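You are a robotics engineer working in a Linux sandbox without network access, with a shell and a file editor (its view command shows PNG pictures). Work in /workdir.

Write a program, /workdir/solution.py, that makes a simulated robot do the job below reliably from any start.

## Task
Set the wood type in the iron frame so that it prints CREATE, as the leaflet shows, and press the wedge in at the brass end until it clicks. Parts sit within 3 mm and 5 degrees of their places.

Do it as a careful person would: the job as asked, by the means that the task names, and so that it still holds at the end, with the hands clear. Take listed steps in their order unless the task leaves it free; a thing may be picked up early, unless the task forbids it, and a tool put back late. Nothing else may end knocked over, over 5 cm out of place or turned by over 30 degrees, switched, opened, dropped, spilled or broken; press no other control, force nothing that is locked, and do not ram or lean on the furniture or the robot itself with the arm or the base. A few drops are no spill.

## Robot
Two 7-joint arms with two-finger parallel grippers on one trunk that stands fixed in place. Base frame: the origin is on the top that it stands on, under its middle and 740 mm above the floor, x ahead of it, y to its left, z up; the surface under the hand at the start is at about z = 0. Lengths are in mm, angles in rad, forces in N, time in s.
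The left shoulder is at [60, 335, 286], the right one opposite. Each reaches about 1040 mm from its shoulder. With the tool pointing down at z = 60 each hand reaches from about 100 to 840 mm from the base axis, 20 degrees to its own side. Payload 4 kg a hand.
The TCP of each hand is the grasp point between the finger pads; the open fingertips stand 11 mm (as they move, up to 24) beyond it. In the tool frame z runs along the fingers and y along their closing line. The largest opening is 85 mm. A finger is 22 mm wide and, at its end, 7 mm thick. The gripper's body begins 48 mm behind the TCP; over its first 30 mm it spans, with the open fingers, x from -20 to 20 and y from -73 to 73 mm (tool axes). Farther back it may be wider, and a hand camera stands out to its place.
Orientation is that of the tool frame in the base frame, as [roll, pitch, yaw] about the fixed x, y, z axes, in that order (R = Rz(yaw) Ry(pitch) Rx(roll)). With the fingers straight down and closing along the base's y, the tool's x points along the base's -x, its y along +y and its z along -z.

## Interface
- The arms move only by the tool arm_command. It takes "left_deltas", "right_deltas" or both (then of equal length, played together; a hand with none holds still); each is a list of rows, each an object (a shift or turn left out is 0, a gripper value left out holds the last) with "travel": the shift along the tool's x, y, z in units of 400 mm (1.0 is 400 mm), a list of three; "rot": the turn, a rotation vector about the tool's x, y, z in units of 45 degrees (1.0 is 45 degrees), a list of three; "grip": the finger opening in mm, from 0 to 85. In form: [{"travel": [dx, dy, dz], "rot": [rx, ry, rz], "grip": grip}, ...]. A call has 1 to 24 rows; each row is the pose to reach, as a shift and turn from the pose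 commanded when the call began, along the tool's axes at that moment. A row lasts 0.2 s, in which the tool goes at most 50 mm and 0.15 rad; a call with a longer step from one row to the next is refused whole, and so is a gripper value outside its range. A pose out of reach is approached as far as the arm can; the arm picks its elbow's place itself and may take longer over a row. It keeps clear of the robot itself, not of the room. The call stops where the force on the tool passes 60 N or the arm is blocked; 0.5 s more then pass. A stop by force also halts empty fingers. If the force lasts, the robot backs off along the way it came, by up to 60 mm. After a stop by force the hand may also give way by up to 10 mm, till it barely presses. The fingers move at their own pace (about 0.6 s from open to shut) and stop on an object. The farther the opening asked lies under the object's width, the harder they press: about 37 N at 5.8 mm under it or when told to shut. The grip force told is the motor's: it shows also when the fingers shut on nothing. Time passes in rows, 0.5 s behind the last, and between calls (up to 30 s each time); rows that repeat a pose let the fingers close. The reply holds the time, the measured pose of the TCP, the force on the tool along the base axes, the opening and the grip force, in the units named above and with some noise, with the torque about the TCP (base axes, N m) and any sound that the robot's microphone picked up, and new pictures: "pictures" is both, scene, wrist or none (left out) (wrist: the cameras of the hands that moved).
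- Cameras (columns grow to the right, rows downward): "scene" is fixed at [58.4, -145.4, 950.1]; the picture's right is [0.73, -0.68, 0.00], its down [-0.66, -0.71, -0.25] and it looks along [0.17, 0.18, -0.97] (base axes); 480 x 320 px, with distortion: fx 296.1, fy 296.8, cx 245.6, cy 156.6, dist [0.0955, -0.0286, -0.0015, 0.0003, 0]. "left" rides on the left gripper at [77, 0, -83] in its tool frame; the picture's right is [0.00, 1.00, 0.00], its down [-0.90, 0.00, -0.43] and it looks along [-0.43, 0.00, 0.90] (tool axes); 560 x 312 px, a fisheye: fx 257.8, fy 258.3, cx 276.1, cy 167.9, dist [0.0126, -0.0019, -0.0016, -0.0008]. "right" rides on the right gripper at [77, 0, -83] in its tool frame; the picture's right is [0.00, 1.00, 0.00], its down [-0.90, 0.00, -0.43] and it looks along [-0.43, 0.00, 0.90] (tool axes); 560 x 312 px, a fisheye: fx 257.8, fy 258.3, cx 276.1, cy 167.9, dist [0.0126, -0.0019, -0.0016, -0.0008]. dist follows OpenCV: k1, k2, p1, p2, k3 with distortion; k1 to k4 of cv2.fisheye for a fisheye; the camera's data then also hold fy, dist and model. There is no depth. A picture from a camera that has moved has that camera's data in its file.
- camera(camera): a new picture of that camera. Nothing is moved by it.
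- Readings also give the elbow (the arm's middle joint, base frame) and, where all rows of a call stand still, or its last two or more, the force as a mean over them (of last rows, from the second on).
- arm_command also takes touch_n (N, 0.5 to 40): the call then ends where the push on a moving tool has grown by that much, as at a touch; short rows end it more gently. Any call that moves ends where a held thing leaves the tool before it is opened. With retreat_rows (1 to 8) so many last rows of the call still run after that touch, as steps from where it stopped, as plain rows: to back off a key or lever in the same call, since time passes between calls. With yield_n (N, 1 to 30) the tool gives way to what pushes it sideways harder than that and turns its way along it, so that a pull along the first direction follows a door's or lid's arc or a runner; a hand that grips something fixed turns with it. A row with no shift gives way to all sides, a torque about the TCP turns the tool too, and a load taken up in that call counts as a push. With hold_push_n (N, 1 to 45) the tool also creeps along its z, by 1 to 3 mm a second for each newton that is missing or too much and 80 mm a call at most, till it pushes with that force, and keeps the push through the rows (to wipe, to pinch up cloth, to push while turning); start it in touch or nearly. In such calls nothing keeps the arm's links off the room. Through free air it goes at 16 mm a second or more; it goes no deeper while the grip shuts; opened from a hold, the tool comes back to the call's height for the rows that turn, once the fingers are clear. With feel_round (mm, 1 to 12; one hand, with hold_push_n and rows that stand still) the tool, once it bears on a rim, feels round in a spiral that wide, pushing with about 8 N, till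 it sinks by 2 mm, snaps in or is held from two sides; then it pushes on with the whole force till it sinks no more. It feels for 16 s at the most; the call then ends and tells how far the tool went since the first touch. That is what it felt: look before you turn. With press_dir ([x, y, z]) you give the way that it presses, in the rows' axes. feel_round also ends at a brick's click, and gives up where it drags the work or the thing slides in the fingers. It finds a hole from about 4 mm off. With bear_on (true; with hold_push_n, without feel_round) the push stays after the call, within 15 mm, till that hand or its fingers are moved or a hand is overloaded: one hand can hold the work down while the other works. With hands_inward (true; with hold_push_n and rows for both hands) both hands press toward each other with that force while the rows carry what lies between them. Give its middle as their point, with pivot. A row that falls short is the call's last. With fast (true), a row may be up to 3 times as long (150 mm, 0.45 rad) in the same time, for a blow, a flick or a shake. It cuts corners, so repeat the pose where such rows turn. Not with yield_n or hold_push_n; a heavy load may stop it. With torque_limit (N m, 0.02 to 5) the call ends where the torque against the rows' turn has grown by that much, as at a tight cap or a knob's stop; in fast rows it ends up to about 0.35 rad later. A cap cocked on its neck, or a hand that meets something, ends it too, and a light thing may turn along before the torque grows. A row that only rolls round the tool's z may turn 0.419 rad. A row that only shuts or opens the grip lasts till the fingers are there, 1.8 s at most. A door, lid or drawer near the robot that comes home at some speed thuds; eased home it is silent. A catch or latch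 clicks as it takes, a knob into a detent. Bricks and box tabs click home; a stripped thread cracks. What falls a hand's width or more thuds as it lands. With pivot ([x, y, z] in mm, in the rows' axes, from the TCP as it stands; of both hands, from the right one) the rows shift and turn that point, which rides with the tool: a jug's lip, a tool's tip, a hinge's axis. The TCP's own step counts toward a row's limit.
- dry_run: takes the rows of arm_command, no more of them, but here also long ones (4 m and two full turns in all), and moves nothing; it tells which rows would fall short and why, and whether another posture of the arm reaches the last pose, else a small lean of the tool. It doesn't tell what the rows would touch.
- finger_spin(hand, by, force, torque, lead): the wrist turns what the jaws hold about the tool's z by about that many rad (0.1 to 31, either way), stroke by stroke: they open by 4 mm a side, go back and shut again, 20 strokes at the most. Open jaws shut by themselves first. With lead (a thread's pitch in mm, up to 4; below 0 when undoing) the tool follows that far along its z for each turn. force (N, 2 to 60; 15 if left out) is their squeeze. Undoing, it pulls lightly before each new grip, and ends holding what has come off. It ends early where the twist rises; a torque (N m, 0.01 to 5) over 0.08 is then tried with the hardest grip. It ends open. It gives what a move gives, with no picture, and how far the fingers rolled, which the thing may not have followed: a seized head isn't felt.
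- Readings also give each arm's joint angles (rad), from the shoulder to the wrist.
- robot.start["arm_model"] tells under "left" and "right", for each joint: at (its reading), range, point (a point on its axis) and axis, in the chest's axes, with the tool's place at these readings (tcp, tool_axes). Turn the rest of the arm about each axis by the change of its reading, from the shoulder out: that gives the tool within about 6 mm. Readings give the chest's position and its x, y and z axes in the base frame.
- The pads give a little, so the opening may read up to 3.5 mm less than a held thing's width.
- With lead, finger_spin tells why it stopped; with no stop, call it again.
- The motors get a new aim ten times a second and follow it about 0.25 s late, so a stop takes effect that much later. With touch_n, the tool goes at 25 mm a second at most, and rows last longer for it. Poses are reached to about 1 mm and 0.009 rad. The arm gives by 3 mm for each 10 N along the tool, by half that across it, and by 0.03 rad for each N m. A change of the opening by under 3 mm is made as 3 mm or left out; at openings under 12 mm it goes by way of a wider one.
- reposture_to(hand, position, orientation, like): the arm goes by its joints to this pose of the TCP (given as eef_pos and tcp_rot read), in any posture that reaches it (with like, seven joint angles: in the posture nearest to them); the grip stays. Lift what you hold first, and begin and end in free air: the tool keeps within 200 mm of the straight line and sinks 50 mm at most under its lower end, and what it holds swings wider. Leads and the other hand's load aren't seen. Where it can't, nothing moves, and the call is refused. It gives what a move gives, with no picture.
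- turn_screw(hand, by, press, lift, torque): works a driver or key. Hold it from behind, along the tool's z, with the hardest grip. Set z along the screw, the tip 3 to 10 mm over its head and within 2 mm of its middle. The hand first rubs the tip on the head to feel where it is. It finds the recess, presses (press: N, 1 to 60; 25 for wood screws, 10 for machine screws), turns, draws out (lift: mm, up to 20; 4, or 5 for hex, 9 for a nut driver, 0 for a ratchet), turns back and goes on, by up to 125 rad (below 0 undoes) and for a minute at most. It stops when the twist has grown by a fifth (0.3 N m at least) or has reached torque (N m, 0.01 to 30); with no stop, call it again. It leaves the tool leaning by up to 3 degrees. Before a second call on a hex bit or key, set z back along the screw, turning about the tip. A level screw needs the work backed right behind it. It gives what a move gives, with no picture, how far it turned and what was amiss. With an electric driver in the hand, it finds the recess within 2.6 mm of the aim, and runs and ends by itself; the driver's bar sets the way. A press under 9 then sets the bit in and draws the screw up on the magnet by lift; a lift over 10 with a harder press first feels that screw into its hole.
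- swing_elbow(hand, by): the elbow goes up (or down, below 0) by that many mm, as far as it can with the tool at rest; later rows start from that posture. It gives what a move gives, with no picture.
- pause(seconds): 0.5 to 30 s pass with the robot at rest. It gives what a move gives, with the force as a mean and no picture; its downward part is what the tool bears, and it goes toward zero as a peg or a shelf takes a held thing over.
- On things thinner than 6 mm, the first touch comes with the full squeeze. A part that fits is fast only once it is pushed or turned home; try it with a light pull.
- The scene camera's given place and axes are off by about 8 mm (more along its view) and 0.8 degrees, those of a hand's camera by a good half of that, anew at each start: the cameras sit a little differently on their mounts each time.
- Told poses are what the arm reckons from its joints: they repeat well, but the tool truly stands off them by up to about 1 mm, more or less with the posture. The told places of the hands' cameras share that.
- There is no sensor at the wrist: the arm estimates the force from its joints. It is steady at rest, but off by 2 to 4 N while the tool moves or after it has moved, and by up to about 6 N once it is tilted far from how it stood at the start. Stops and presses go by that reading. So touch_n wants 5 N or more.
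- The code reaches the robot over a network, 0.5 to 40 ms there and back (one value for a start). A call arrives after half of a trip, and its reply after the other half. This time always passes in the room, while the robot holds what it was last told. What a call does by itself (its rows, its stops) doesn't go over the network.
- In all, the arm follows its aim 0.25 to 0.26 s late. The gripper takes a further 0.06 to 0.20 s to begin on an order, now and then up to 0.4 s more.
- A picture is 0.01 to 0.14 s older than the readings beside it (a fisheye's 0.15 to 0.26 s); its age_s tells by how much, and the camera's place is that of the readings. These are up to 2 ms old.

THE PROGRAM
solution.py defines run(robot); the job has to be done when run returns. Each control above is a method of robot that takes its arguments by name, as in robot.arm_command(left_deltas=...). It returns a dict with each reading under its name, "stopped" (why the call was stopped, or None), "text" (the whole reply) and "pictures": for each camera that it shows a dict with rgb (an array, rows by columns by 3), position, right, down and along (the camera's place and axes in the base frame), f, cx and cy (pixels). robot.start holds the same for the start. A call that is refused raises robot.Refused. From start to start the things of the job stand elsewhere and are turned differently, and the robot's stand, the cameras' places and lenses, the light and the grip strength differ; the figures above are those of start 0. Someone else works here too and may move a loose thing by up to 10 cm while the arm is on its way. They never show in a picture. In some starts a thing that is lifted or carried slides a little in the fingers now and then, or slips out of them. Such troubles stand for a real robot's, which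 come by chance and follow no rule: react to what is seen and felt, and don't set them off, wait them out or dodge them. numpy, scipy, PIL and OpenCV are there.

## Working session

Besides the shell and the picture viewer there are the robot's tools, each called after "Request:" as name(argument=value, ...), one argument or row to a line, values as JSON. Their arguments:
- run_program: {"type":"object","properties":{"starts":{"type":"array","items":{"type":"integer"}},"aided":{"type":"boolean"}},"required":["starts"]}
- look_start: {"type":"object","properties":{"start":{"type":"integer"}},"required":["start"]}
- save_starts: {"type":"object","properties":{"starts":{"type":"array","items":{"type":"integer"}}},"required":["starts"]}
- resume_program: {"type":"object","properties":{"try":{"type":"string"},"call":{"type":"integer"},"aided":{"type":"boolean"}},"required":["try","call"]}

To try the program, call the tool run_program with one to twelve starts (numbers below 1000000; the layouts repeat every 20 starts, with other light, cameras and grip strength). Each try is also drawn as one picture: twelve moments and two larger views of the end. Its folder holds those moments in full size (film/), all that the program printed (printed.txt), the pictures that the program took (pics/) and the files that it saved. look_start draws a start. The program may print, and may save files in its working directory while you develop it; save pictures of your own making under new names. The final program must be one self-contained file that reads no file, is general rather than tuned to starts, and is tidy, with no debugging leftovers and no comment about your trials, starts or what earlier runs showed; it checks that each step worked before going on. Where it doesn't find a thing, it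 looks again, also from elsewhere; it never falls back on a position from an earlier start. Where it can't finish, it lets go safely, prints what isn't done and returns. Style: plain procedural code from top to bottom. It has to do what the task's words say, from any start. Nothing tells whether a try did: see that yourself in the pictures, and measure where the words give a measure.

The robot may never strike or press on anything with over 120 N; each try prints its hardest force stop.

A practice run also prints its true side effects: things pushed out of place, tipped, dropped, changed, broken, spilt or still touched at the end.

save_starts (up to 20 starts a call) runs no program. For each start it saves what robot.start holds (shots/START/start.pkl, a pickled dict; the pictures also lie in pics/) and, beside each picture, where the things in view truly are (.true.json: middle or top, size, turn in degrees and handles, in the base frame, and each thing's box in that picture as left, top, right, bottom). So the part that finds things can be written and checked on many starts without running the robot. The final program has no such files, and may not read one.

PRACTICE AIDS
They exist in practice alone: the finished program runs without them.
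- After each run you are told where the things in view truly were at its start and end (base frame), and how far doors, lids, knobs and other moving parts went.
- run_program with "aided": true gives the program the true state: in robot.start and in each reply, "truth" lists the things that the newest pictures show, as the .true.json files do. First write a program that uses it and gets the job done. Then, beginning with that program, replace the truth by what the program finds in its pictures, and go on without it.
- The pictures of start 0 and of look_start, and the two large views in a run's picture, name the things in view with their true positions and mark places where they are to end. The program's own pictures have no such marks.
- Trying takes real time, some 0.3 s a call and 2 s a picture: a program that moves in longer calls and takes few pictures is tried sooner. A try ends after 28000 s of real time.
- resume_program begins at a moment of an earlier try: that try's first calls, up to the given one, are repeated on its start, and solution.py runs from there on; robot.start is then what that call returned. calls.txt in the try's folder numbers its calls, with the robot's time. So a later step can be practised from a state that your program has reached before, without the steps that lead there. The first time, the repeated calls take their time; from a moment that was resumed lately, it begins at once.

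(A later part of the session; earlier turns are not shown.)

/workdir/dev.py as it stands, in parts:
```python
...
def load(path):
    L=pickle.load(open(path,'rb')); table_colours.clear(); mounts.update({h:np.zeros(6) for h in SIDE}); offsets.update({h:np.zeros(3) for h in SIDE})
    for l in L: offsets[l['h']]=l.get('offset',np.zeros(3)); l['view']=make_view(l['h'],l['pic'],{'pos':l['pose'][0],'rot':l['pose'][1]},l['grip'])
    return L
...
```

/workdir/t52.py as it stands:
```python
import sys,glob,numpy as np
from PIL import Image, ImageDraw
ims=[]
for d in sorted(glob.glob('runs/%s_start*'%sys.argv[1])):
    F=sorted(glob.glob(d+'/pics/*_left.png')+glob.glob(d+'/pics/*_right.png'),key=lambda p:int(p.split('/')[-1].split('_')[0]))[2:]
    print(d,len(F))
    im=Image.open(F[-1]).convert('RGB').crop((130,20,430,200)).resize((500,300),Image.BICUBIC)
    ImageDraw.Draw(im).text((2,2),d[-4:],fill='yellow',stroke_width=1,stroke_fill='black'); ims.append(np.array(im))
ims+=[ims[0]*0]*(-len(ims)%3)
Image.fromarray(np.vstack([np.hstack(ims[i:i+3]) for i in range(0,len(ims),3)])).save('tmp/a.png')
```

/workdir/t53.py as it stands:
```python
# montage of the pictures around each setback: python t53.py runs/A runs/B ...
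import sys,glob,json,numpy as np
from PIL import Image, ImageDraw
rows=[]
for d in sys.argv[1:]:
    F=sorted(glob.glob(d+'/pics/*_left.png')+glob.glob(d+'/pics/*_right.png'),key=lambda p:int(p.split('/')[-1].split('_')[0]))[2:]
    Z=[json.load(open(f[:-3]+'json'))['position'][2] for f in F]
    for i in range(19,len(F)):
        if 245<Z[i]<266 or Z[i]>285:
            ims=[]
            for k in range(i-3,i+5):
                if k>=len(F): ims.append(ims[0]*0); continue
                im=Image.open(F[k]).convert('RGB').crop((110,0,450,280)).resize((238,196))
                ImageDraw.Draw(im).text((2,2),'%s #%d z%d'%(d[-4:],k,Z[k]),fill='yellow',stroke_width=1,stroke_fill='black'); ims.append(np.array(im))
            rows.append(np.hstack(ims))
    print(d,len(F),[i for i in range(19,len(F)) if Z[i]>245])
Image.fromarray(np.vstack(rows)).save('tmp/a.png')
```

```bash
cd /workdir && python t52.py 051 && cp tmp/a.png tmp/b.png && python t53.py runs/051_start*; for d in runs/051_start*; do echo "== $d"; cat $d/printed.txt; wc -l < $d/calls.txt; done
```

```text
runs/051_start61003 47
runs/051_start61005 54
runs/051_start61027 67
runs/051_start61028 47
runs/051_start61106 54
runs/051_start61129 54
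runs/051_start61140 47
runs/051_start61141 47
runs/051_start61142 47
runs/051_start61144 47
runs/051_start61003 47 []
runs/051_start61005 54 [28]
runs/051_start61027 67 [37, 51]
runs/051_start61028 47 []
runs/051_start61106 54 [28]
runs/051_start61129 54 [22]
runs/051_start61140 47 []
runs/051_start61141 47 []
runs/051_start61142 47 []
runs/051_start61144 47 []
== runs/051_start61003
CREATE is set and the wedge has clicked.
402
== runs/051_start61005
CREATE is set and the wedge has clicked.
416
== runs/051_start61027
CREATE is set and the wedge has clicked.
521
== runs/051_start61028
CREATE is set and the wedge has clicked.
373
== runs/051_start61106
CREATE is set and the wedge has clicked.
425
== runs/051_start61129
CREATE is set and the wedge has clicked.
430
== runs/051_start61140
CREATE is set and the wedge has clicked.
374
== runs/051_start61141
CREATE is set and the wedge has clicked.
377
== runs/051_start61142
CREATE is set and the wedge has clicked.
367
== runs/051_start61144
CREATE is set and the wedge has clicked.
362
```

View /workdir/tmp/b.png

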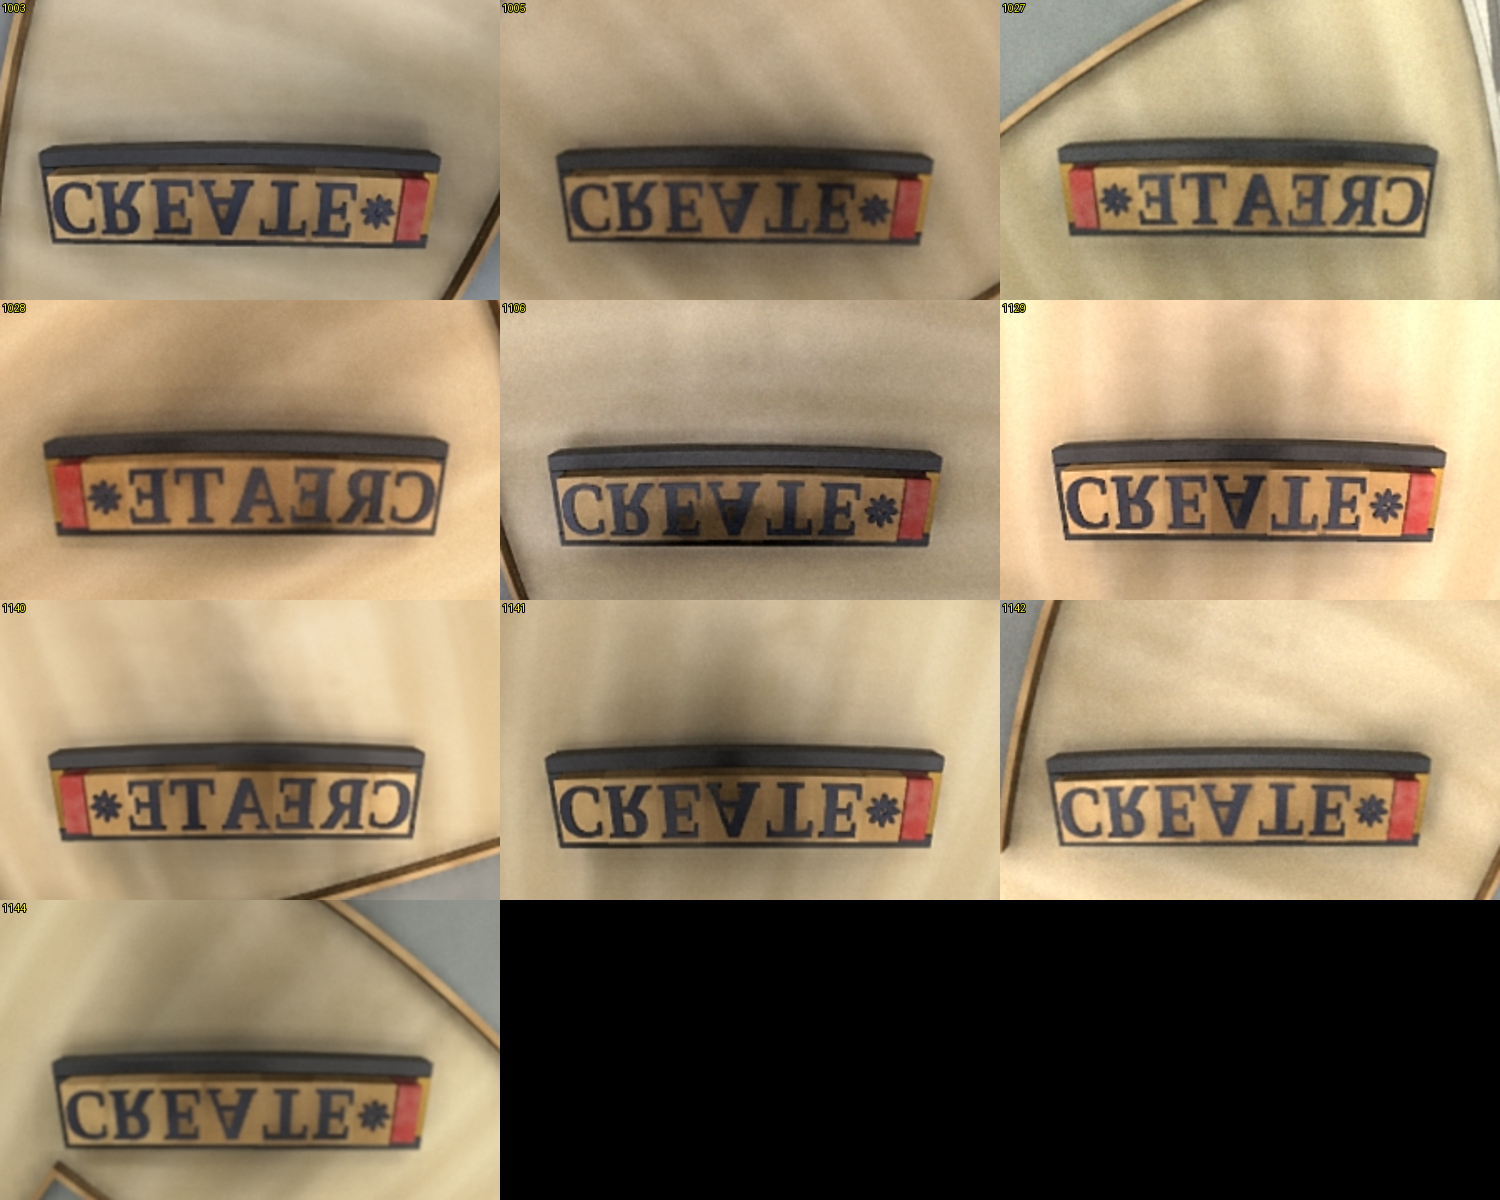

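View /workdir/tmp/a.png

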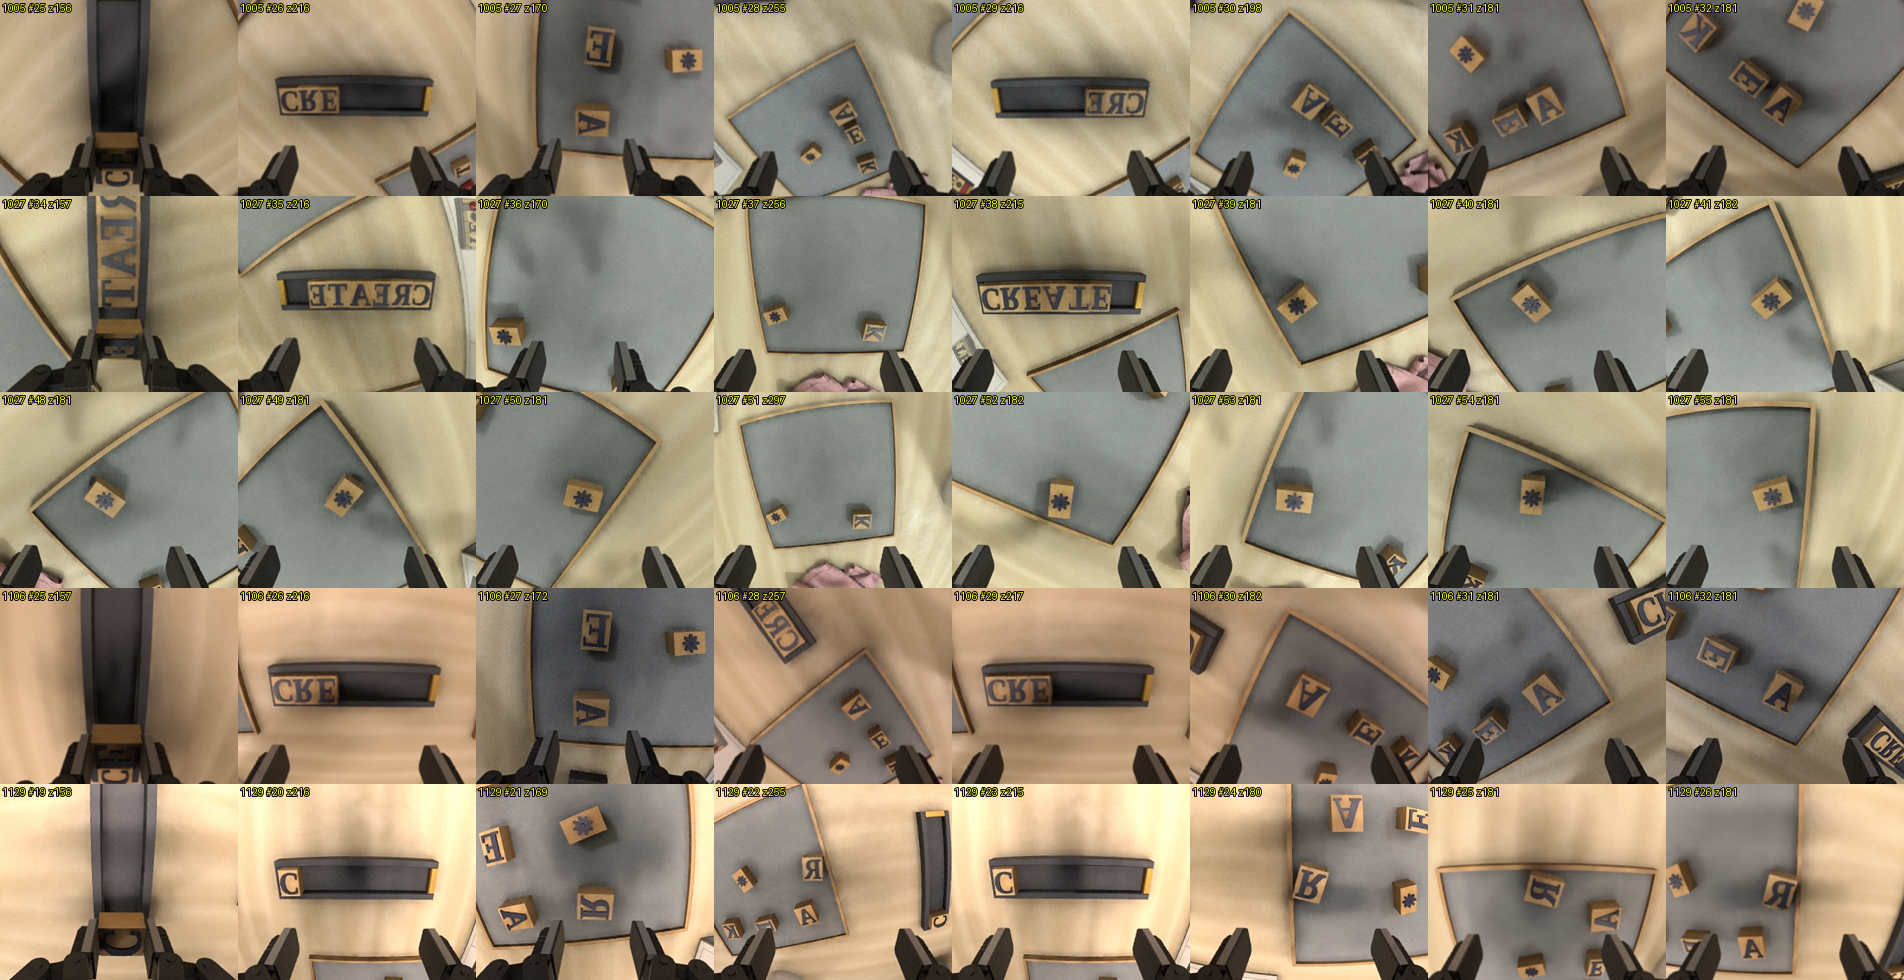

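```bash
cd /workdir && d=runs/051_start61005; ls $d; ls $d/pics/*png | sed -n 30,35p; head -c 1500 $d/calls.txt
```

```text
calls.txt
film
film.png
pics
printed.txt
solution.py
runs/051_start61005/pics/224_right.png
runs/051_start61005/pics/228_right.png
runs/051_start61005/pics/246_left.png
runs/051_start61005/pics/251_left.png
runs/051_start61005/pics/257_left.png
runs/051_start61005/pics/269_right.png
1 1.2 s arm_command
2 1.9 s arm_command
3 3.6 s swing_elbow
4 6.6 s arm_command
5 9.5 s arm_command
6 12.5 s arm_command
7 13.2 s arm_command
8 14.2 s pause
9 14.3 s camera
10 17.7 s arm_command
11 18.5 s arm_command
12 19.5 s pause
13 19.5 s camera
14 20.7 s arm_command
15 22.4 s arm_command
16 25.1 s reposture_to
17 25.1 s dry_run
18 26.8 s arm_command
19 27.9 s pause
20 27.9 s camera
21 28.3 s dry_run
22 31.2 s arm_command
23 33.1 s swing_elbow
24 34.2 s arm_command
25 35.3 s pause
26 35.3 s camera
27 35.4 s dry_run
28 36.5 s arm_command
29 37.5 s pause
30 37.6 s camera
31 37.6 s dry_run
32 38.4 s arm_command
33 40.9 s arm_command
34 42.0 s pause
35 42.0 s camera
36 42.1 s dry_run
37 45.0 s arm_command
38 45.7 s arm_command
39 46.8 s pause
40 46.8 s camera
41 46.9 s dry_run
42 48.0 s arm_command
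43 49.1 s pause
44 49.1 s camera
45 50.2 s swing_elbow
46 50.3 s dry_run
47 51.0 s arm_command
48 53.6 s arm_command
49 54.6 s pause
50 54.7 s camera
51 55.9 s arm_command
52 56.7 s arm_command
53 57.8 s swing_elbow
54 59.4 s arm_command
55 67.8 s reposture_to
56 67.8 s dry_run
57 70.3 s arm_command
58 71.8 s arm_command
59 73.9 s arm_command
60 74.9 s pause
61 75.0 s camera
62 76.4 s swing_elbow
63 76.5 s dry_run
64 79.8 s arm_command
65 80.8 s pause
66 80.8 s camera
67 80.9 s dry_run
68 82.0 s arm_command
69 83.1 s pause
70 83.1 s camera
71 83.2 s dry_run
72 83.9 s arm_command
73 86.9 s arm_command
74 87.7 s arm_command
75 88.7 s pause
76 88.8 s camera
77 90.0 s swing_elbow
78 90
```

```bash
cd /workdir && wc -l solution.py && cat solution.py | head -420
```

```text
1337 solution.py
"""Sets the wood type CREATE in the iron frame and presses the wedge home.

Lengths are in mm and angles in rad. The frame's own x runs from its brass end to its iron end; a block's
own x runs along the line of type and its y towards the top of its letter.
"""
import contextlib
import functools
import itertools
import math

import cv2
import numpy as np
from scipy.spatial.transform import Rotation

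PI = math.pi
UP = np.array([0.0, 0.0, 1.0])
SIDE = {'left': 1, 'right': -1}
OTHER = {'left': 'right', 'right': 'left'}

# The parts.
LINE = ['C', 'R', 'E', 'A', 'T', 'E', 'flower', 'wedge']
SIZE = {'C': (24, 32, 21), 'R': (26, 32, 21), 'E': (22, 32, 21), 'A': (27, 32, 21), 'T': (24, 32, 21),
        'N': (29, 32, 21), 'K': (28, 32, 21), 'flower': (20, 32, 21), 'wedge': (14, 31, 21),
        'stray': (30, 30, 24), 'frame': (198, 50, 18), 'tray': (241, 241, 11)}
WEDGE_TAPER = (2.5, 7.0)
TRAY_FLOOR = 6.0
POCKET_FLOOR = 8.0
POCKET_END = 91.0
RIM = 18.0

# The robot: its shoulders, its links, and how far the fingertips lie beyond the TCP and the wrist behind it.
SHOULDER = {'left': np.array([60.0, 335.0, 286.0]), 'right': np.array([60.0, -335.0, 286.0])}
UPPER_ARM = 420.0
FOREARM = 315.0
TIP = 23.3
WRIST = 309.5

# What is known during a run.
readings, aims, offsets, mounts, table_colours, scene = {}, {}, {}, {}, {}, {}
parked, sounds = set(), []


# ---------------------------------------------------------------- geometry

def wrap(angle):
    return (angle + PI) % (2 * PI) - PI


def turn(vector):
    return cv2.Rodrigues(np.asarray(vector, float))[0]


def heading(yaw):
    return np.array([math.cos(yaw), math.sin(yaw), 0.0])


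def make_body(name, pos, rot):
    return {'name': name, 'size': np.array(SIZE[name], float), 'pos': np.array(pos, float), 'rot': rot}


def yaw_of(body):
    return math.atan2(body['rot'][1, 0], body['rot'][0, 0])


def to_base(body, points):
    return body['pos'] + np.asarray(points, float) @ body['rot'].T


def to_own(body, points):
    return (np.asarray(points, float) - body['pos']) @ body['rot']


def relative_to(carrier, body):
    return dict(body, pos=to_own(carrier, body['pos']), rot=carrier['rot'].T @ body['rot'])


def carried_by(carrier, body):
    return dict(body, pos=to_base(carrier, body['pos']), rot=carrier['rot'] @ body['rot'])


def turned_round(body):
    return dict(body, rot=turn(UP * PI) @ body['rot'])


def corners_of(body):
    return to_base(body, np.array(list(itertools.product((-0.5, 0.5), repeat=3))) * body['size'])


def top_of(body):
    return corners_of(body)[:, 2].max()


# ---------------------------------------------------------------- pictures

def make_view(hand, picture, tool, opening):
    rgb = picture['rgb'].astype(np.float32)
    view = {key: picture[key] for key in ('f', 'fy', 'cx', 'cy', 'dist')}
    view.update(hand=hand, tool=tool, opening=opening, told=picture['position'] + offsets[hand],
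                axes=np.array([picture['right'], picture['down'], picture['along']], float))
    if hand not in table_colours:
        table_colours[hand] = table_colour(rgb)
    view['rgb'] = cv2.GaussianBlur(rgb / table_colours[hand], (0, 0), 0.6)
    return view


def table_colour(rgb):
    """The colour of the wooden top: what is both bright and warm in a picture from high up."""
    pixels = cv2.GaussianBlur(rgb, (0, 0), 2)[:200, 80:-80].reshape(-1, 3) + 1
    pixels = pixels[pixels[:, 1] > np.percentile(pixels[:, 1], 45)]
    warm = pixels[:, 0] / pixels[:, 2]
    return np.median(pixels[warm > np.percentile(warm, 40)], axis=0).astype(np.float32)


def brightness(rgb):
    return rgb @ np.array([0.3, 0.6, 0.1], np.float32)


def warmth(rgb):
    """About 0 on the top, 0.3 on the type's wood and -0.3 on grey things."""
    return np.log((rgb[..., 0] + 0.03) / (rgb[..., 2] + 0.03))


def redness(rgb):
    return np.log((rgb[..., 0] + 0.03) / (rgb[..., 1] + 0.03))


def eye_of(view):
    return view['told'] + mounts[view['hand']][:3] @ view['axes']


def project(view, points):
    mount = mounts[view['hand']]
    seen = ((points - view['told']) @ view['axes'].T - mount[:3]) @ turn(mount[3:])
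    radius = np.hypot(seen[..., 0], seen[..., 1]) + 1e-9
    angle = np.arctan2(radius, seen[..., 2])
    scale = angle * np.polyval([*view['dist'][3::-1], 1.0], angle ** 2) / radius
    return np.stack([view['cx'] + view['f'] * seen[..., 0] * scale,
                     view['cy'] + view['fy'] * seen[..., 1] * scale], axis=-1)


def colours_at(view, pixels):
    pixels = pixels.astype(np.float32)
    return cv2.remap(view['rgb'], pixels[..., 0], pixels[..., 1], cv2.INTER_LINEAR, borderMode=cv2.BORDER_REPLICATE)


def in_sight(view, points, blockers=()):
    """Which points lie within the picture and behind neither the fingers nor the given bodies."""
    height, width = view['rgb'].shape[:2]
    pixels = project(view, points)
    clear = (pixels[..., 1] > 2) & (pixels[..., 1] < height - 3) & (pixels[..., 0] > 2) & (pixels[..., 0] < width - 3)
    clear &= np.hypot(pixels[..., 0] - view['cx'], pixels[..., 1] - view['cy']) < 272
    eye = to_own(view['tool'], eye_of(view))
    rays = to_own(view['tool'], points) - eye
    tip = np.interp(view['opening'], [0, 32, 50, 85], [TIP + 0.6, TIP, TIP - 2.3, 11])
    for x in (12, 6, 0, -6, -12):
        share = (x - eye[0]) / np.minimum(rays[..., 0], -1e-6)
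        aside = np.abs(eye[1] + share * rays[..., 1]) - view['opening'] / 2
        back = tip - eye[2] - share * rays[..., 2]
        on_finger = (back > -2) & (aside > -1 - 2 * (back > 30)) & (aside < 12 + 6 * np.maximum(back - 20, 0))
        clear &= ~(on_finger & (share < 1))
    for body in blockers:
        eye = to_own(body, eye_of(view))
        rays = to_own(body, points) - eye + 1e-9
        low, high = (-body['size'] / 2 - 1.5 - eye) / rays, (body['size'] / 2 + 1.5 - eye) / rays
        enter, leave = np.minimum(low, high).max(-1), np.maximum(low, high).min(-1)
        clear &= ~((enter < leave) & (enter < 1) & (leave > 0))
    return clear


def level_grid(middle, half, pitch):
    """Points of a level plane: columns go along x and rows along y."""
    xs, ys = (np.arange(-(h // pitch), h // pitch + 1) * pitch for h in half)
    x, y = np.meshgrid(xs, ys)
    return np.stack([x, y, np.zeros(x.shape)], axis=-1) + middle


# ---------------------------------------------------------------- fitting a body to its edges

@functools.cache
def edges_of(name):
    """Points on a part's edges, each with its edge's direction and the normals of the two faces that meet there."""
    x, y, z = np.array(SIZE[name]) / 2
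    profile = [(x, z), (x, WEDGE_TAPER[1] - z), (x - WEDGE_TAPER[0], -z)] if name == 'wedge' else [(x, z), (x, -z)]
    ring = np.array([(a, 0, b) for a, b in profile] + [(-a, 0, b) for a, b in profile[::-1]])
    end = np.array([0.0, 1.0, 0.0])
    sides = np.cross(np.roll(ring, -1, axis=0) - ring, end)
    sides /= np.linalg.norm(sides, axis=1, keepdims=True)
    edges = []
    for i, corner in enumerate(ring):
        edges.append((corner - y * end, corner + y * end, sides[i - 1], sides[i]))
        edges += [(corner + y * out, ring[(i + 1) % len(ring)] + y * out, sides[i], out) for out in (end, -end)]
    samples = []
    for start, stop, *normals in edges:
        length = np.linalg.norm(stop - start)
        way = (stop - start) / length
        count = int(min(length / 2, 40))
        samples += [(start + along * way, way, normals) for along in np.linspace(1.5, length - 1.5, count)]
    return [np.array(column) for column in zip(*samples)]


def facing_edges(body, eye):
    """The points on edges that show from the eye, each edge's direction, and whether it is part of the outline."""
    points, ways, normals = edges_of(body['name'])
    eye = to_own(body, eye)
    facing = np.sum(normals * (eye - points)[:, None], axis=-1) / np.linalg.norm(eye)
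    outline = (facing.min(axis=1) <= 0) & (facing.max(axis=1) > 0)
    crease = (facing.min(axis=1) >= 0.15) & (np.sum(normals.prod(axis=1), axis=-1) < 0.5) & (body['name'] != 'frame')
    return points[outline | crease], ways[outline | crease], outline[outline | crease]


def match_edges(view, body, reach, blockers):
    """Looks across each visible edge point for the step in colour that the body should make there."""
    own, ways, outline = facing_edges(body, eye_of(view))
    keep = in_sight(view, to_base(body, own), blockers)
    own, ways, outline = own[keep], ways[keep], outline[keep]
    if not len(own):
        return own, np.zeros((0, 2)), np.zeros((0, 2)), 0
    pixels = project(view, to_base(body, own))
    along = project(view, to_base(body, own + 0.1 * ways)) - pixels
    along /= np.linalg.norm(along, axis=1, keepdims=True) + 1e-9
    normals = along[:, ::-1] * [1, -1]
    core = project(view, to_base(body, ways * np.sum(own * ways, axis=1, keepdims=True)))
    normals *= np.sign(np.sum(normals * (pixels - core), axis=1))[:, None]
    steps = np.arange(-reach - 2.5, reach + 2.6, 0.5)
    lines = pixels[:, None] + steps[None, :, None] * normals[:, None]
    profile = sum(colours_at(view, lines + shift * along[:, None]) for shift in (-1, 0, 1)) / 3
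    inside, outside = profile[:, :-8], profile[:, 8:]
    slope = np.linalg.norm(profile[:, 5:-3] - profile[:, 3:-5], axis=-1) / (brightness(profile[:, 4:-4]) + 1)
    if body['name'] == 'frame':
        brass = (own[:, :1] < -90) & (np.abs(own[:, 1:2]) < 19)
        fitting = np.where(brass, (warmth(inside) > warmth(outside) + 0.2) & (warmth(outside) > -0.12),
                           brightness(outside) > 1.2 * brightness(inside))
    else:
        tint = redness if body['name'] == 'wedge' else warmth
        fitting = np.where(outline[:, None], tint(inside) > tint(outside) + 0.07,
                           np.minimum(tint(inside), tint(outside)) > 0.1)
    left, middle, right = slope[:, :-2], slope[:, 1:-1], slope[:, 2:]
    peaks = (middle >= left) & (middle > right) & (middle > 0.012) & fitting[:, 1:-1]
    score = peaks * np.sqrt(middle) * np.exp(-(steps[5:-5] / reach) ** 2)
    rows = np.flatnonzero(score.max(axis=1) > 0)
    best = score.argmax(axis=1)[rows]
    left, middle, right = left[rows, best], middle[rows, best], right[rows, best]
    offset = steps[5:-5][best] + 0.25 * (right - left) / (2 * middle - left - right)
    return own[rows], pixels[rows] + offset[:, None] * normals[rows], normals[rows], len(own)


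def fit_body(body, views, doubt, reaches, axes=np.eye(3), blockers=(), calibrate=False):
    """Moves the body onto its edges in the views. doubt: how far it may be off, as shifts and turns along axes.

    With calibrate, the mount of the views' camera is fitted too. The result's 'match' is the share of edge
    points that agree with the pictures.
    """
    hand = views[0]['hand']
    mount = mounts[hand].copy()
    doubt = np.array([*doubt, *([6, 6, 6, 0.02, 0.02, 0.02] if calibrate else [0] * 6)], float)
    free = np.eye(12)[doubt > 0] * doubt

    def moved(x):
        change = x @ free
        mounts[hand] = mount + change[6:]
        return dict(body, pos=body['pos'] + axes @ change[:3], rot=turn(axes @ change[3:6]) @ body['rot'])

    def misses(x):
        now = moved(x)
        return np.concatenate([np.sum((project(view, to_base(now, own)) - pixels) * normals, axis=1)
                               for view, (own, pixels, normals, _) in zip(views, matches)])

    x = np.zeros(len(free))
    for reach in reaches:
        matches = [match_edges(view, moved(x), reach, blockers) for view in views]
        for _ in range(3):
            miss = misses(x)
            slopes = np.stack([misses(x + 1e-3 * unit) - miss for unit in np.eye(len(x))], axis=1) / 1e-3
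            weighted = slopes.T / (1 + (miss / (0.4 * reach)) ** 2) ** 2
            x -= np.linalg.solve(weighted @ slopes + np.eye(len(x)), weighted @ miss + x)
    agreeing = np.sum(np.exp(-(misses(x) / (0.6 * reaches[-1])) ** 2))
    return dict(moved(x), match=agreeing / max(sum(match[3] for match in matches), 20))


# ---------------------------------------------------------------- finding things

# The raised faces of the type as seen from above. A character is 1 mm wide and 2 mm high.
FACE_NAMES = ['C', 'R', 'E', 'A', 'T', 'N', 'K', 'flower']
FACES = """
|   .....####.....       |         ......####...... |   .################  |          .####.           |
|  ####'' ''''#####.     |      .#####''''######'   |   ###'    ''#####'   |         .#######          |
|  ##'         '#####.   |     #####'     ######    |   ##        #####    |         ########.         |
|  ''           #######. |     #####      ######    |             #####    |        ##########         |
|                ####### |     #####      ######    |             #####    |       .###########        |
|                ####### |     ######     ######    |      ##.  ..#####    |       #######  ###.       |
|                ####### |      '######..#######    |      ############    |      #######   '###.      |
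|                ####### |        ##############    |      ##'   '#####    |     .########.######      |
|                ####### |       .#####' '######    |             #####    |     #################     |
| .#.           #######' |      ######'   ######    |  .          #####    |    #######        ###.    |
| ###          .#####'   |     ######     ######    |  ##         #####    |   .######         '###    |
| ####..    ..#####'     |   .######     .######    |  ###.     ..#####.   |  .#######         .####.  |
|  ''''#########''       |  ######'     #########   |  '#################  |  #########        ####### |
| #####################. |   .####.         ...####.   |    ######      #########.. |                    |
| ####'''########''''### |    '###        .########    |     ''###       '######    |                    |
| ###     ######     '## |     ##        .########     |        ###.      ######    |         ..         |
| '''     ######      '' |     ##      .##########     |         '###.    ######    |     ....###....    |
|         ######         |     ##.    ############     |           '###..#######    |    ############    |
|         ######         |     ###  .#######'  ###     |           .############    |    .###########    |
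|         ######         |     ###########'    ###     |          .#############    |  ################  |
|         ######         |     ##########'     ###     |         ###############    |    '###########'   |
|         ######         |     ########'       ###     |       .#######  '######    |    .###########    |
|         ######         |     #######'        ###     |      .######'    ######    |    ''''####''''    |
|         ######         |     #####'          ###     |     #######'     ######    |         ''         |
|         #######        |     ####'           ####    |   .######'      .######.   |                    |
|       ###########      |     '''           '######'  |  #######'      ########### |                    |
"""
LEGIBLE = 0.75


@functools.cache
def face_of(name):
    """A block's top, 1 on bare wood and 0 on the raised face; columns go along its x and rows along its y."""
    bank, column = divmod(FACE_NAMES.index(name), 4)
    lines = [line.split('|')[column + 1] for line in FACES.split('\n')[1 + 13 * bank:14 + 13 * bank]]
    wood = np.array([[mark not in inked for mark in line] for line in lines for inked in ("#'", '#.')], np.float32)
    return cv2.GaussianBlur(np.pad(wood[::-1], ((3, 3), (0, 0)), constant_values=1), (0, 0), 1.0)


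def wood_tone(rgb):
    return rgb[..., 0] - 0.6 * rgb[..., 2]


def disc(radius):
    return cv2.getStructuringElement(cv2.MORPH_ELLIPSE, (2 * radius + 1, 2 * radius + 1))


def plan_view(view, grid, blockers=()):
    return colours_at(view, project(view, grid)), in_sight(view, grid, blockers)


def find_box(name, grid, shade, yaws):
    """The place and turn at which an outline of this size best encloses a high shade, with a low one around it."""
    pitch = grid[0, 1, 0] - grid[0, 0, 0]
    half = np.array(SIZE[name][:2]) / 2
    kernel_grid = level_grid(0, [np.linalg.norm(half) + 20] * 2, pitch)
    best = None
    for yaw in yaws:
        beyond = (np.abs(kernel_grid @ turn(UP * yaw))[..., :2] - half).max(axis=-1)
        inside, around = (beyond > -14) & (beyond < 0), (beyond > 0) & (beyond < 14)
        scores = cv2.filter2D(shade, -1, inside / inside.sum() - around / around.sum(), borderType=cv2.BORDER_CONSTANT)
        if best is None or scores.max() > best['score']:
            x, y, _ = grid.reshape(-1, 3)[scores.argmax()]
            best = dict(make_body(name, [x, y, SIZE[name][2] / 2], turn(UP * yaw)), score=scores.max())
    return best


def find_tray(view):
    grid = level_grid([310, 280 * np.sign(view['told'][1]), 9], (200, 260), 2.5)
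    rgb, seen = plan_view(view, grid)
    tray = find_box('tray', grid, np.clip(-warmth(rgb), 0, 0.25) * seen * 4, np.radians(np.arange(-45, 45, 1.5)))
    return tray if tray['score'] > 0.4 else None


def find_leaflet(views):
    """For each y, the least x of the white leaflet's foot near it. It stands behind the trays, unlike mere glare."""
    grid = level_grid([550, 0, 0], (200, 600), 4)
    white = np.zeros(grid.shape[:2], np.uint8)
    for view in views:
        rgb, seen = plan_view(view, grid)
        pale = seen & (warmth(rgb) < -0.15) & (brightness(rgb) > 0.75)
        white |= cv2.morphologyEx(np.uint8(pale), cv2.MORPH_OPEN, disc(1))
    for tray in scene['trays']:
        white[(grid[..., 0] < tray['pos'][0] + 132) | (np.abs(to_own(tray, grid)[..., :2]).max(axis=-1) < 132)] = 0
    foot = np.where(white, grid[..., 0], 750).min(axis=1)
    return grid[:, 0, 1], cv2.erode(foot[:, None], np.ones((31, 1)))[:, 0]


def find_frame(view):
    """The iron frame, dark against the top; the warmer of its ends is the brass one."""
    grid = level_grid([290, 30, RIM], (260, 280), 2.5)
    rgb, seen = plan_view(view, grid)
    seen &= grid[..., 0] < np.interp(grid[..., 1], *scene['leaflet'])
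    dark = np.clip(0.8 - brightness(rgb), -0.1, 0.4) * seen * 2.5
    frame = find_box('frame', grid, dark, np.radians(np.arange(0, 180, 2)))
    ends = [plan_view(view, to_base(frame, level_grid([x, 0, 9], (7, 12), 1))) for x in (-95, 95)]
    brass, iron = (warmth(rgb).mean(axis=0).max() for rgb, _ in ends)
    if frame['score'] < 0.3 or abs(brass - iron) < 0.15 or not all(seen.mean() > 0.9 for _, seen in ends):
        return None
    return frame if brass > iron else turned_round(frame)


def floor_under(place):
    if np.all(np.abs(to_own(scene['frame'], place)[:2]) < (POCKET_END, 18)):
        return POCKET_FLOOR
    return TRAY_FLOOR * any(np.abs(to_own(tray, place)[:2]).max() < 125 for tray in scene['trays'])


def read_block(view, place, reach, names=FACE_NAMES, yaws=np.radians(np.arange(0, 360, 5))):
    """The upright block within reach of a place whose top best shows one of the faces, with its 'score'."""
    half = 24 + reach
    tone = wood_tone(colours_at(view, project(view, level_grid(place + 11.5 * UP, (half + 8, half + 8), 1))))
    best = {'score': -1}
    for yaw in yaws:
        matrix = cv2.getRotationMatrix2D((half + 8, half + 8), math.degrees(yaw), 1)
        matrix[:, 2] -= 8.5
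        turned = cv2.warpAffine(tone, matrix, (2 * half + 2, 2 * half + 2))
        for name in names:
            width = SIZE[name][0]
            left = half + 1 - reach - (width + 1) // 2
            scores = cv2.matchTemplate(turned[9:-9, left:left + width + 2 * reach], face_of(name), cv2.TM_CCOEFF_NORMED)
            _, score, _, (column, row) = cv2.minMaxLoc(scores)
            if score > best['score']:
                shift = [left + column + width / 2 - half, row + 25 - half, 0]
                best = dict(make_body(name, place + turn(UP * yaw) @ shift, turn(UP * yaw)), score=score)
    return best


def wedge_along(points, place):
    """The wedge at a place, with its length along the spread of the points."""
    x, y = np.linalg.eigh(np.cov(points[:, :2].T))[1][:, 0]
    return make_body('wedge', place, turn(UP * math.atan2(y, x)))


def wholly_seen(view, body, middle, half):
    return np.abs(body['pos'] - middle)[:2].max() < half - 15 and in_sight(view, corners_of(body)).all()
```

```bash
cd /workdir && cat > t60.py <<'EOF'
import sys,glob,json,numpy as np
from PIL import Image, ImageDraw
def pics(d):
    return sorted(glob.glob(d+'/pics/*_left.png')+glob.glob(d+'/pics/*_right.png'),key=lambda p:int(p.split('/')[-1].split('_')[0]))[2:]
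for s,a,b in (('61005',27,28),('61106',27,28),('61129',21,22),('61027',36,37),('61027',43,53)):
    d='runs/051_start'+s; F=pics(d); n=lambda k:int(F[k].split('/')[-1].split('_')[0])
    L=open(d+'/calls.txt').read().split('\n')
    print(s,[F[k].split('/')[-1] for k in range(a,b+1)])
    print('; '.join(L[n(a)-1:n(b)]))
d='runs/051_start61027'; F=pics(d); ims=[]
for k in range(36,66):
    im=Image.open(F[k]).convert('RGB').crop((110,0,450,312)).resize((272,250))
    z=json.load(open(F[k][:-3]+'json'))['position'][2]
    ImageDraw.Draw(im).text((2,2),'#%d z%d %s'%(k,z,F[k].split('/')[-1]),fill='yellow',stroke_width=1,stroke_fill='black'); ims.append(np.array(im))
Image.fromarray(np.vstack([np.hstack(ims[i:i+6]) for i in range(0,30,6)])).save('tmp/a.png')
EOF
python t60.py
```

```text
61005 ['228_right.png', '246_left.png']
228 286.0 s dry_run; 229 287.7 s arm_command; 230 289.5 s arm_command; 231 292.4 s arm_command; 232 294.5 s arm_command; 233 295.6 s pause; 234 295.6 s camera; 235 295.7 s dry_run; 236 298.2 s arm_command; 237 299.2 s pause; 238 299.3 s camera; 239 299.3 s dry_run; 240 303.0 s arm_command; 241 304.4 s swing_elbow; 242 305.2 s arm_command; 243 306.2 s pause; 244 306.3 s camera; 245 312.1 s dry_run; 246 313.8 s arm_command
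61106 ['231_right.png', '249_left.png']
231 306.8 s reposture_to; 232 306.8 s dry_run; 233 308.4 s arm_command; 234 310.8 s arm_command; 235 312.9 s arm_command; 236 314.0 s arm_command; 237 315.0 s pause; 238 315.0 s camera; 239 315.1 s dry_run; 240 318.3 s arm_command; 241 319.4 s pause; 242 319.4 s camera; 243 319.4 s dry_run; 244 322.3 s arm_command; 245 324.0 s swing_elbow; 246 324.7 s arm_command; 247 325.7 s pause; 248 325.8 s camera; 249 332.9 s dry_run
61129 ['163_right.png', '175_right.png']
163 197.3 s arm_command; 164 199.2 s arm_command; 165 202.4 s reposture_to; 166 202.4 s dry_run; 167 204.5 s arm_command; 168 206.0 s arm_command; 169 207.0 s pause; 170 207.1 s camera; 171 207.1 s dry_run; 172 210.1 s arm_command; 173 210.8 s arm_command; 174 211.8 s pause; 175 211.9 s camera
61027 ['303_left.png', '309_left.png']
303 372.3 s dry_run; 304 372.3 s dry_run; 305 372.4 s dry_run; 306 372.4 s dry_run; 307 372.4 s dry_run; 308 372.5 s dry_run; 309 372.5 s dry_run
61027 ['360_left.png', '365_left.png', '371_left.png', '385_left.png', '409_left.png', '414_left.png', '420_left.png', '425_left.png', '449_left.png', '453_left.png', '459_left.png']
360 417.5 s dry_run; 361 417.5 s dry_run; 362 417.6 s dry_run; 363 417.6 s dry_run; 364 417.6 s dry_run; 365 417.7 s dry_run; 366 420.1 s arm_command; 367 421.2 s pause; 368 421.2 s camera; 369 421.3 s dry_run; 370 424.2 s arm_command; 371 425.1 s arm_command; 372 426.1 s pause; 373 426.1 s camera; 374 426.2 s dry_run; 375 429.1 s arm_command; 376 430.2 s swing_elbow; 377 431.0 s arm_command; 378 432.0 s pause; 379 432.0 s camera; 380 433.3 s swing_elbow; 381 433.3 s dry_run; 382 436.0 s arm_command; 383 437.0 s pause; 384 437.1 s camera; 385 446.6 s arm_command; 386 447.3 s arm_command; 387 448.9 s arm_command; 388 460.1 s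 reposture_to; 389 460.2 s dry_run; 390 460.2 s dry_run; 391 460.3 s dry_run; 392 460.3 s dry_run; 393 460.3 s dry_run; 394 460.4 s dry_run; 395 460.4 s dry_run; 396 460.4 s dry_run; 397 460.5 s dry_run; 398 460.5 s dry_run; 399 460.5 s dry_run; 400 460.6 s dry_run; 401 460.6 s dry_run; 402 460.6 s dry_run; 403 460.7 s dry_run; 404 460.7 s dry_run; 405 463.4 s arm_command; 406 464.4 s pause; 407 464.5 s camera; 408 465.2 s dry_run; 409 468.1 s arm_command; 410 469.1 s pause; 411 469.1 s camera; 412 469.2 s dry_run; 413 470.1 s arm_command; 414 472.9 s arm_command; 415 473.9 s pause; 416 473.9 s camera; 417 474.0 s dry_run; 418 476.9 s arm_command; 419 478.1 s swing_elbow; 420 478.9 s arm_command; 421 479.9 s pause; 422 479.9 s camera; 423 480.0 s dry_run; 424 482.5 s arm_command; 425 483.5 s pause; 426 483.6 s camera; 427 491.4 s swing_elbow; 428 491.5 s dry_run; 429 492.6 s arm_command; 430 493.6 s pause; 431 493.7 s camera; 432 495.3 s arm_command; 433 497.6 s arm_command; 434 498.7 s arm_command; 435 500.2 s arm_command; 436 502.7 s arm_command; 437 505.2 s arm_command; 438 505.9 s arm_command; 439 507.0 s pause; 440 507.0 s camera; 441 507.8 s arm_command; 442 509.3 s arm_command; 443 511.4 s arm_command; 444 513.2 s arm_command; 445 514.3 s arm_command; 446 515.6 s arm_command; 447 516.5 s arm_command; 448 516.5 s dry_run; 449 519.5 s arm_command; 450 521.1 s swing_elbow; 451 521.8 s arm_command; 452 522.9 s pause; 453 522.9 s camera; 454 523.2 s dry_run; 455 525.7 s arm_command; 456 526.7 s pause; 457 526.8 s camera; 458 528.2 s swing_elbow; 459 528.2 s dry_run
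```

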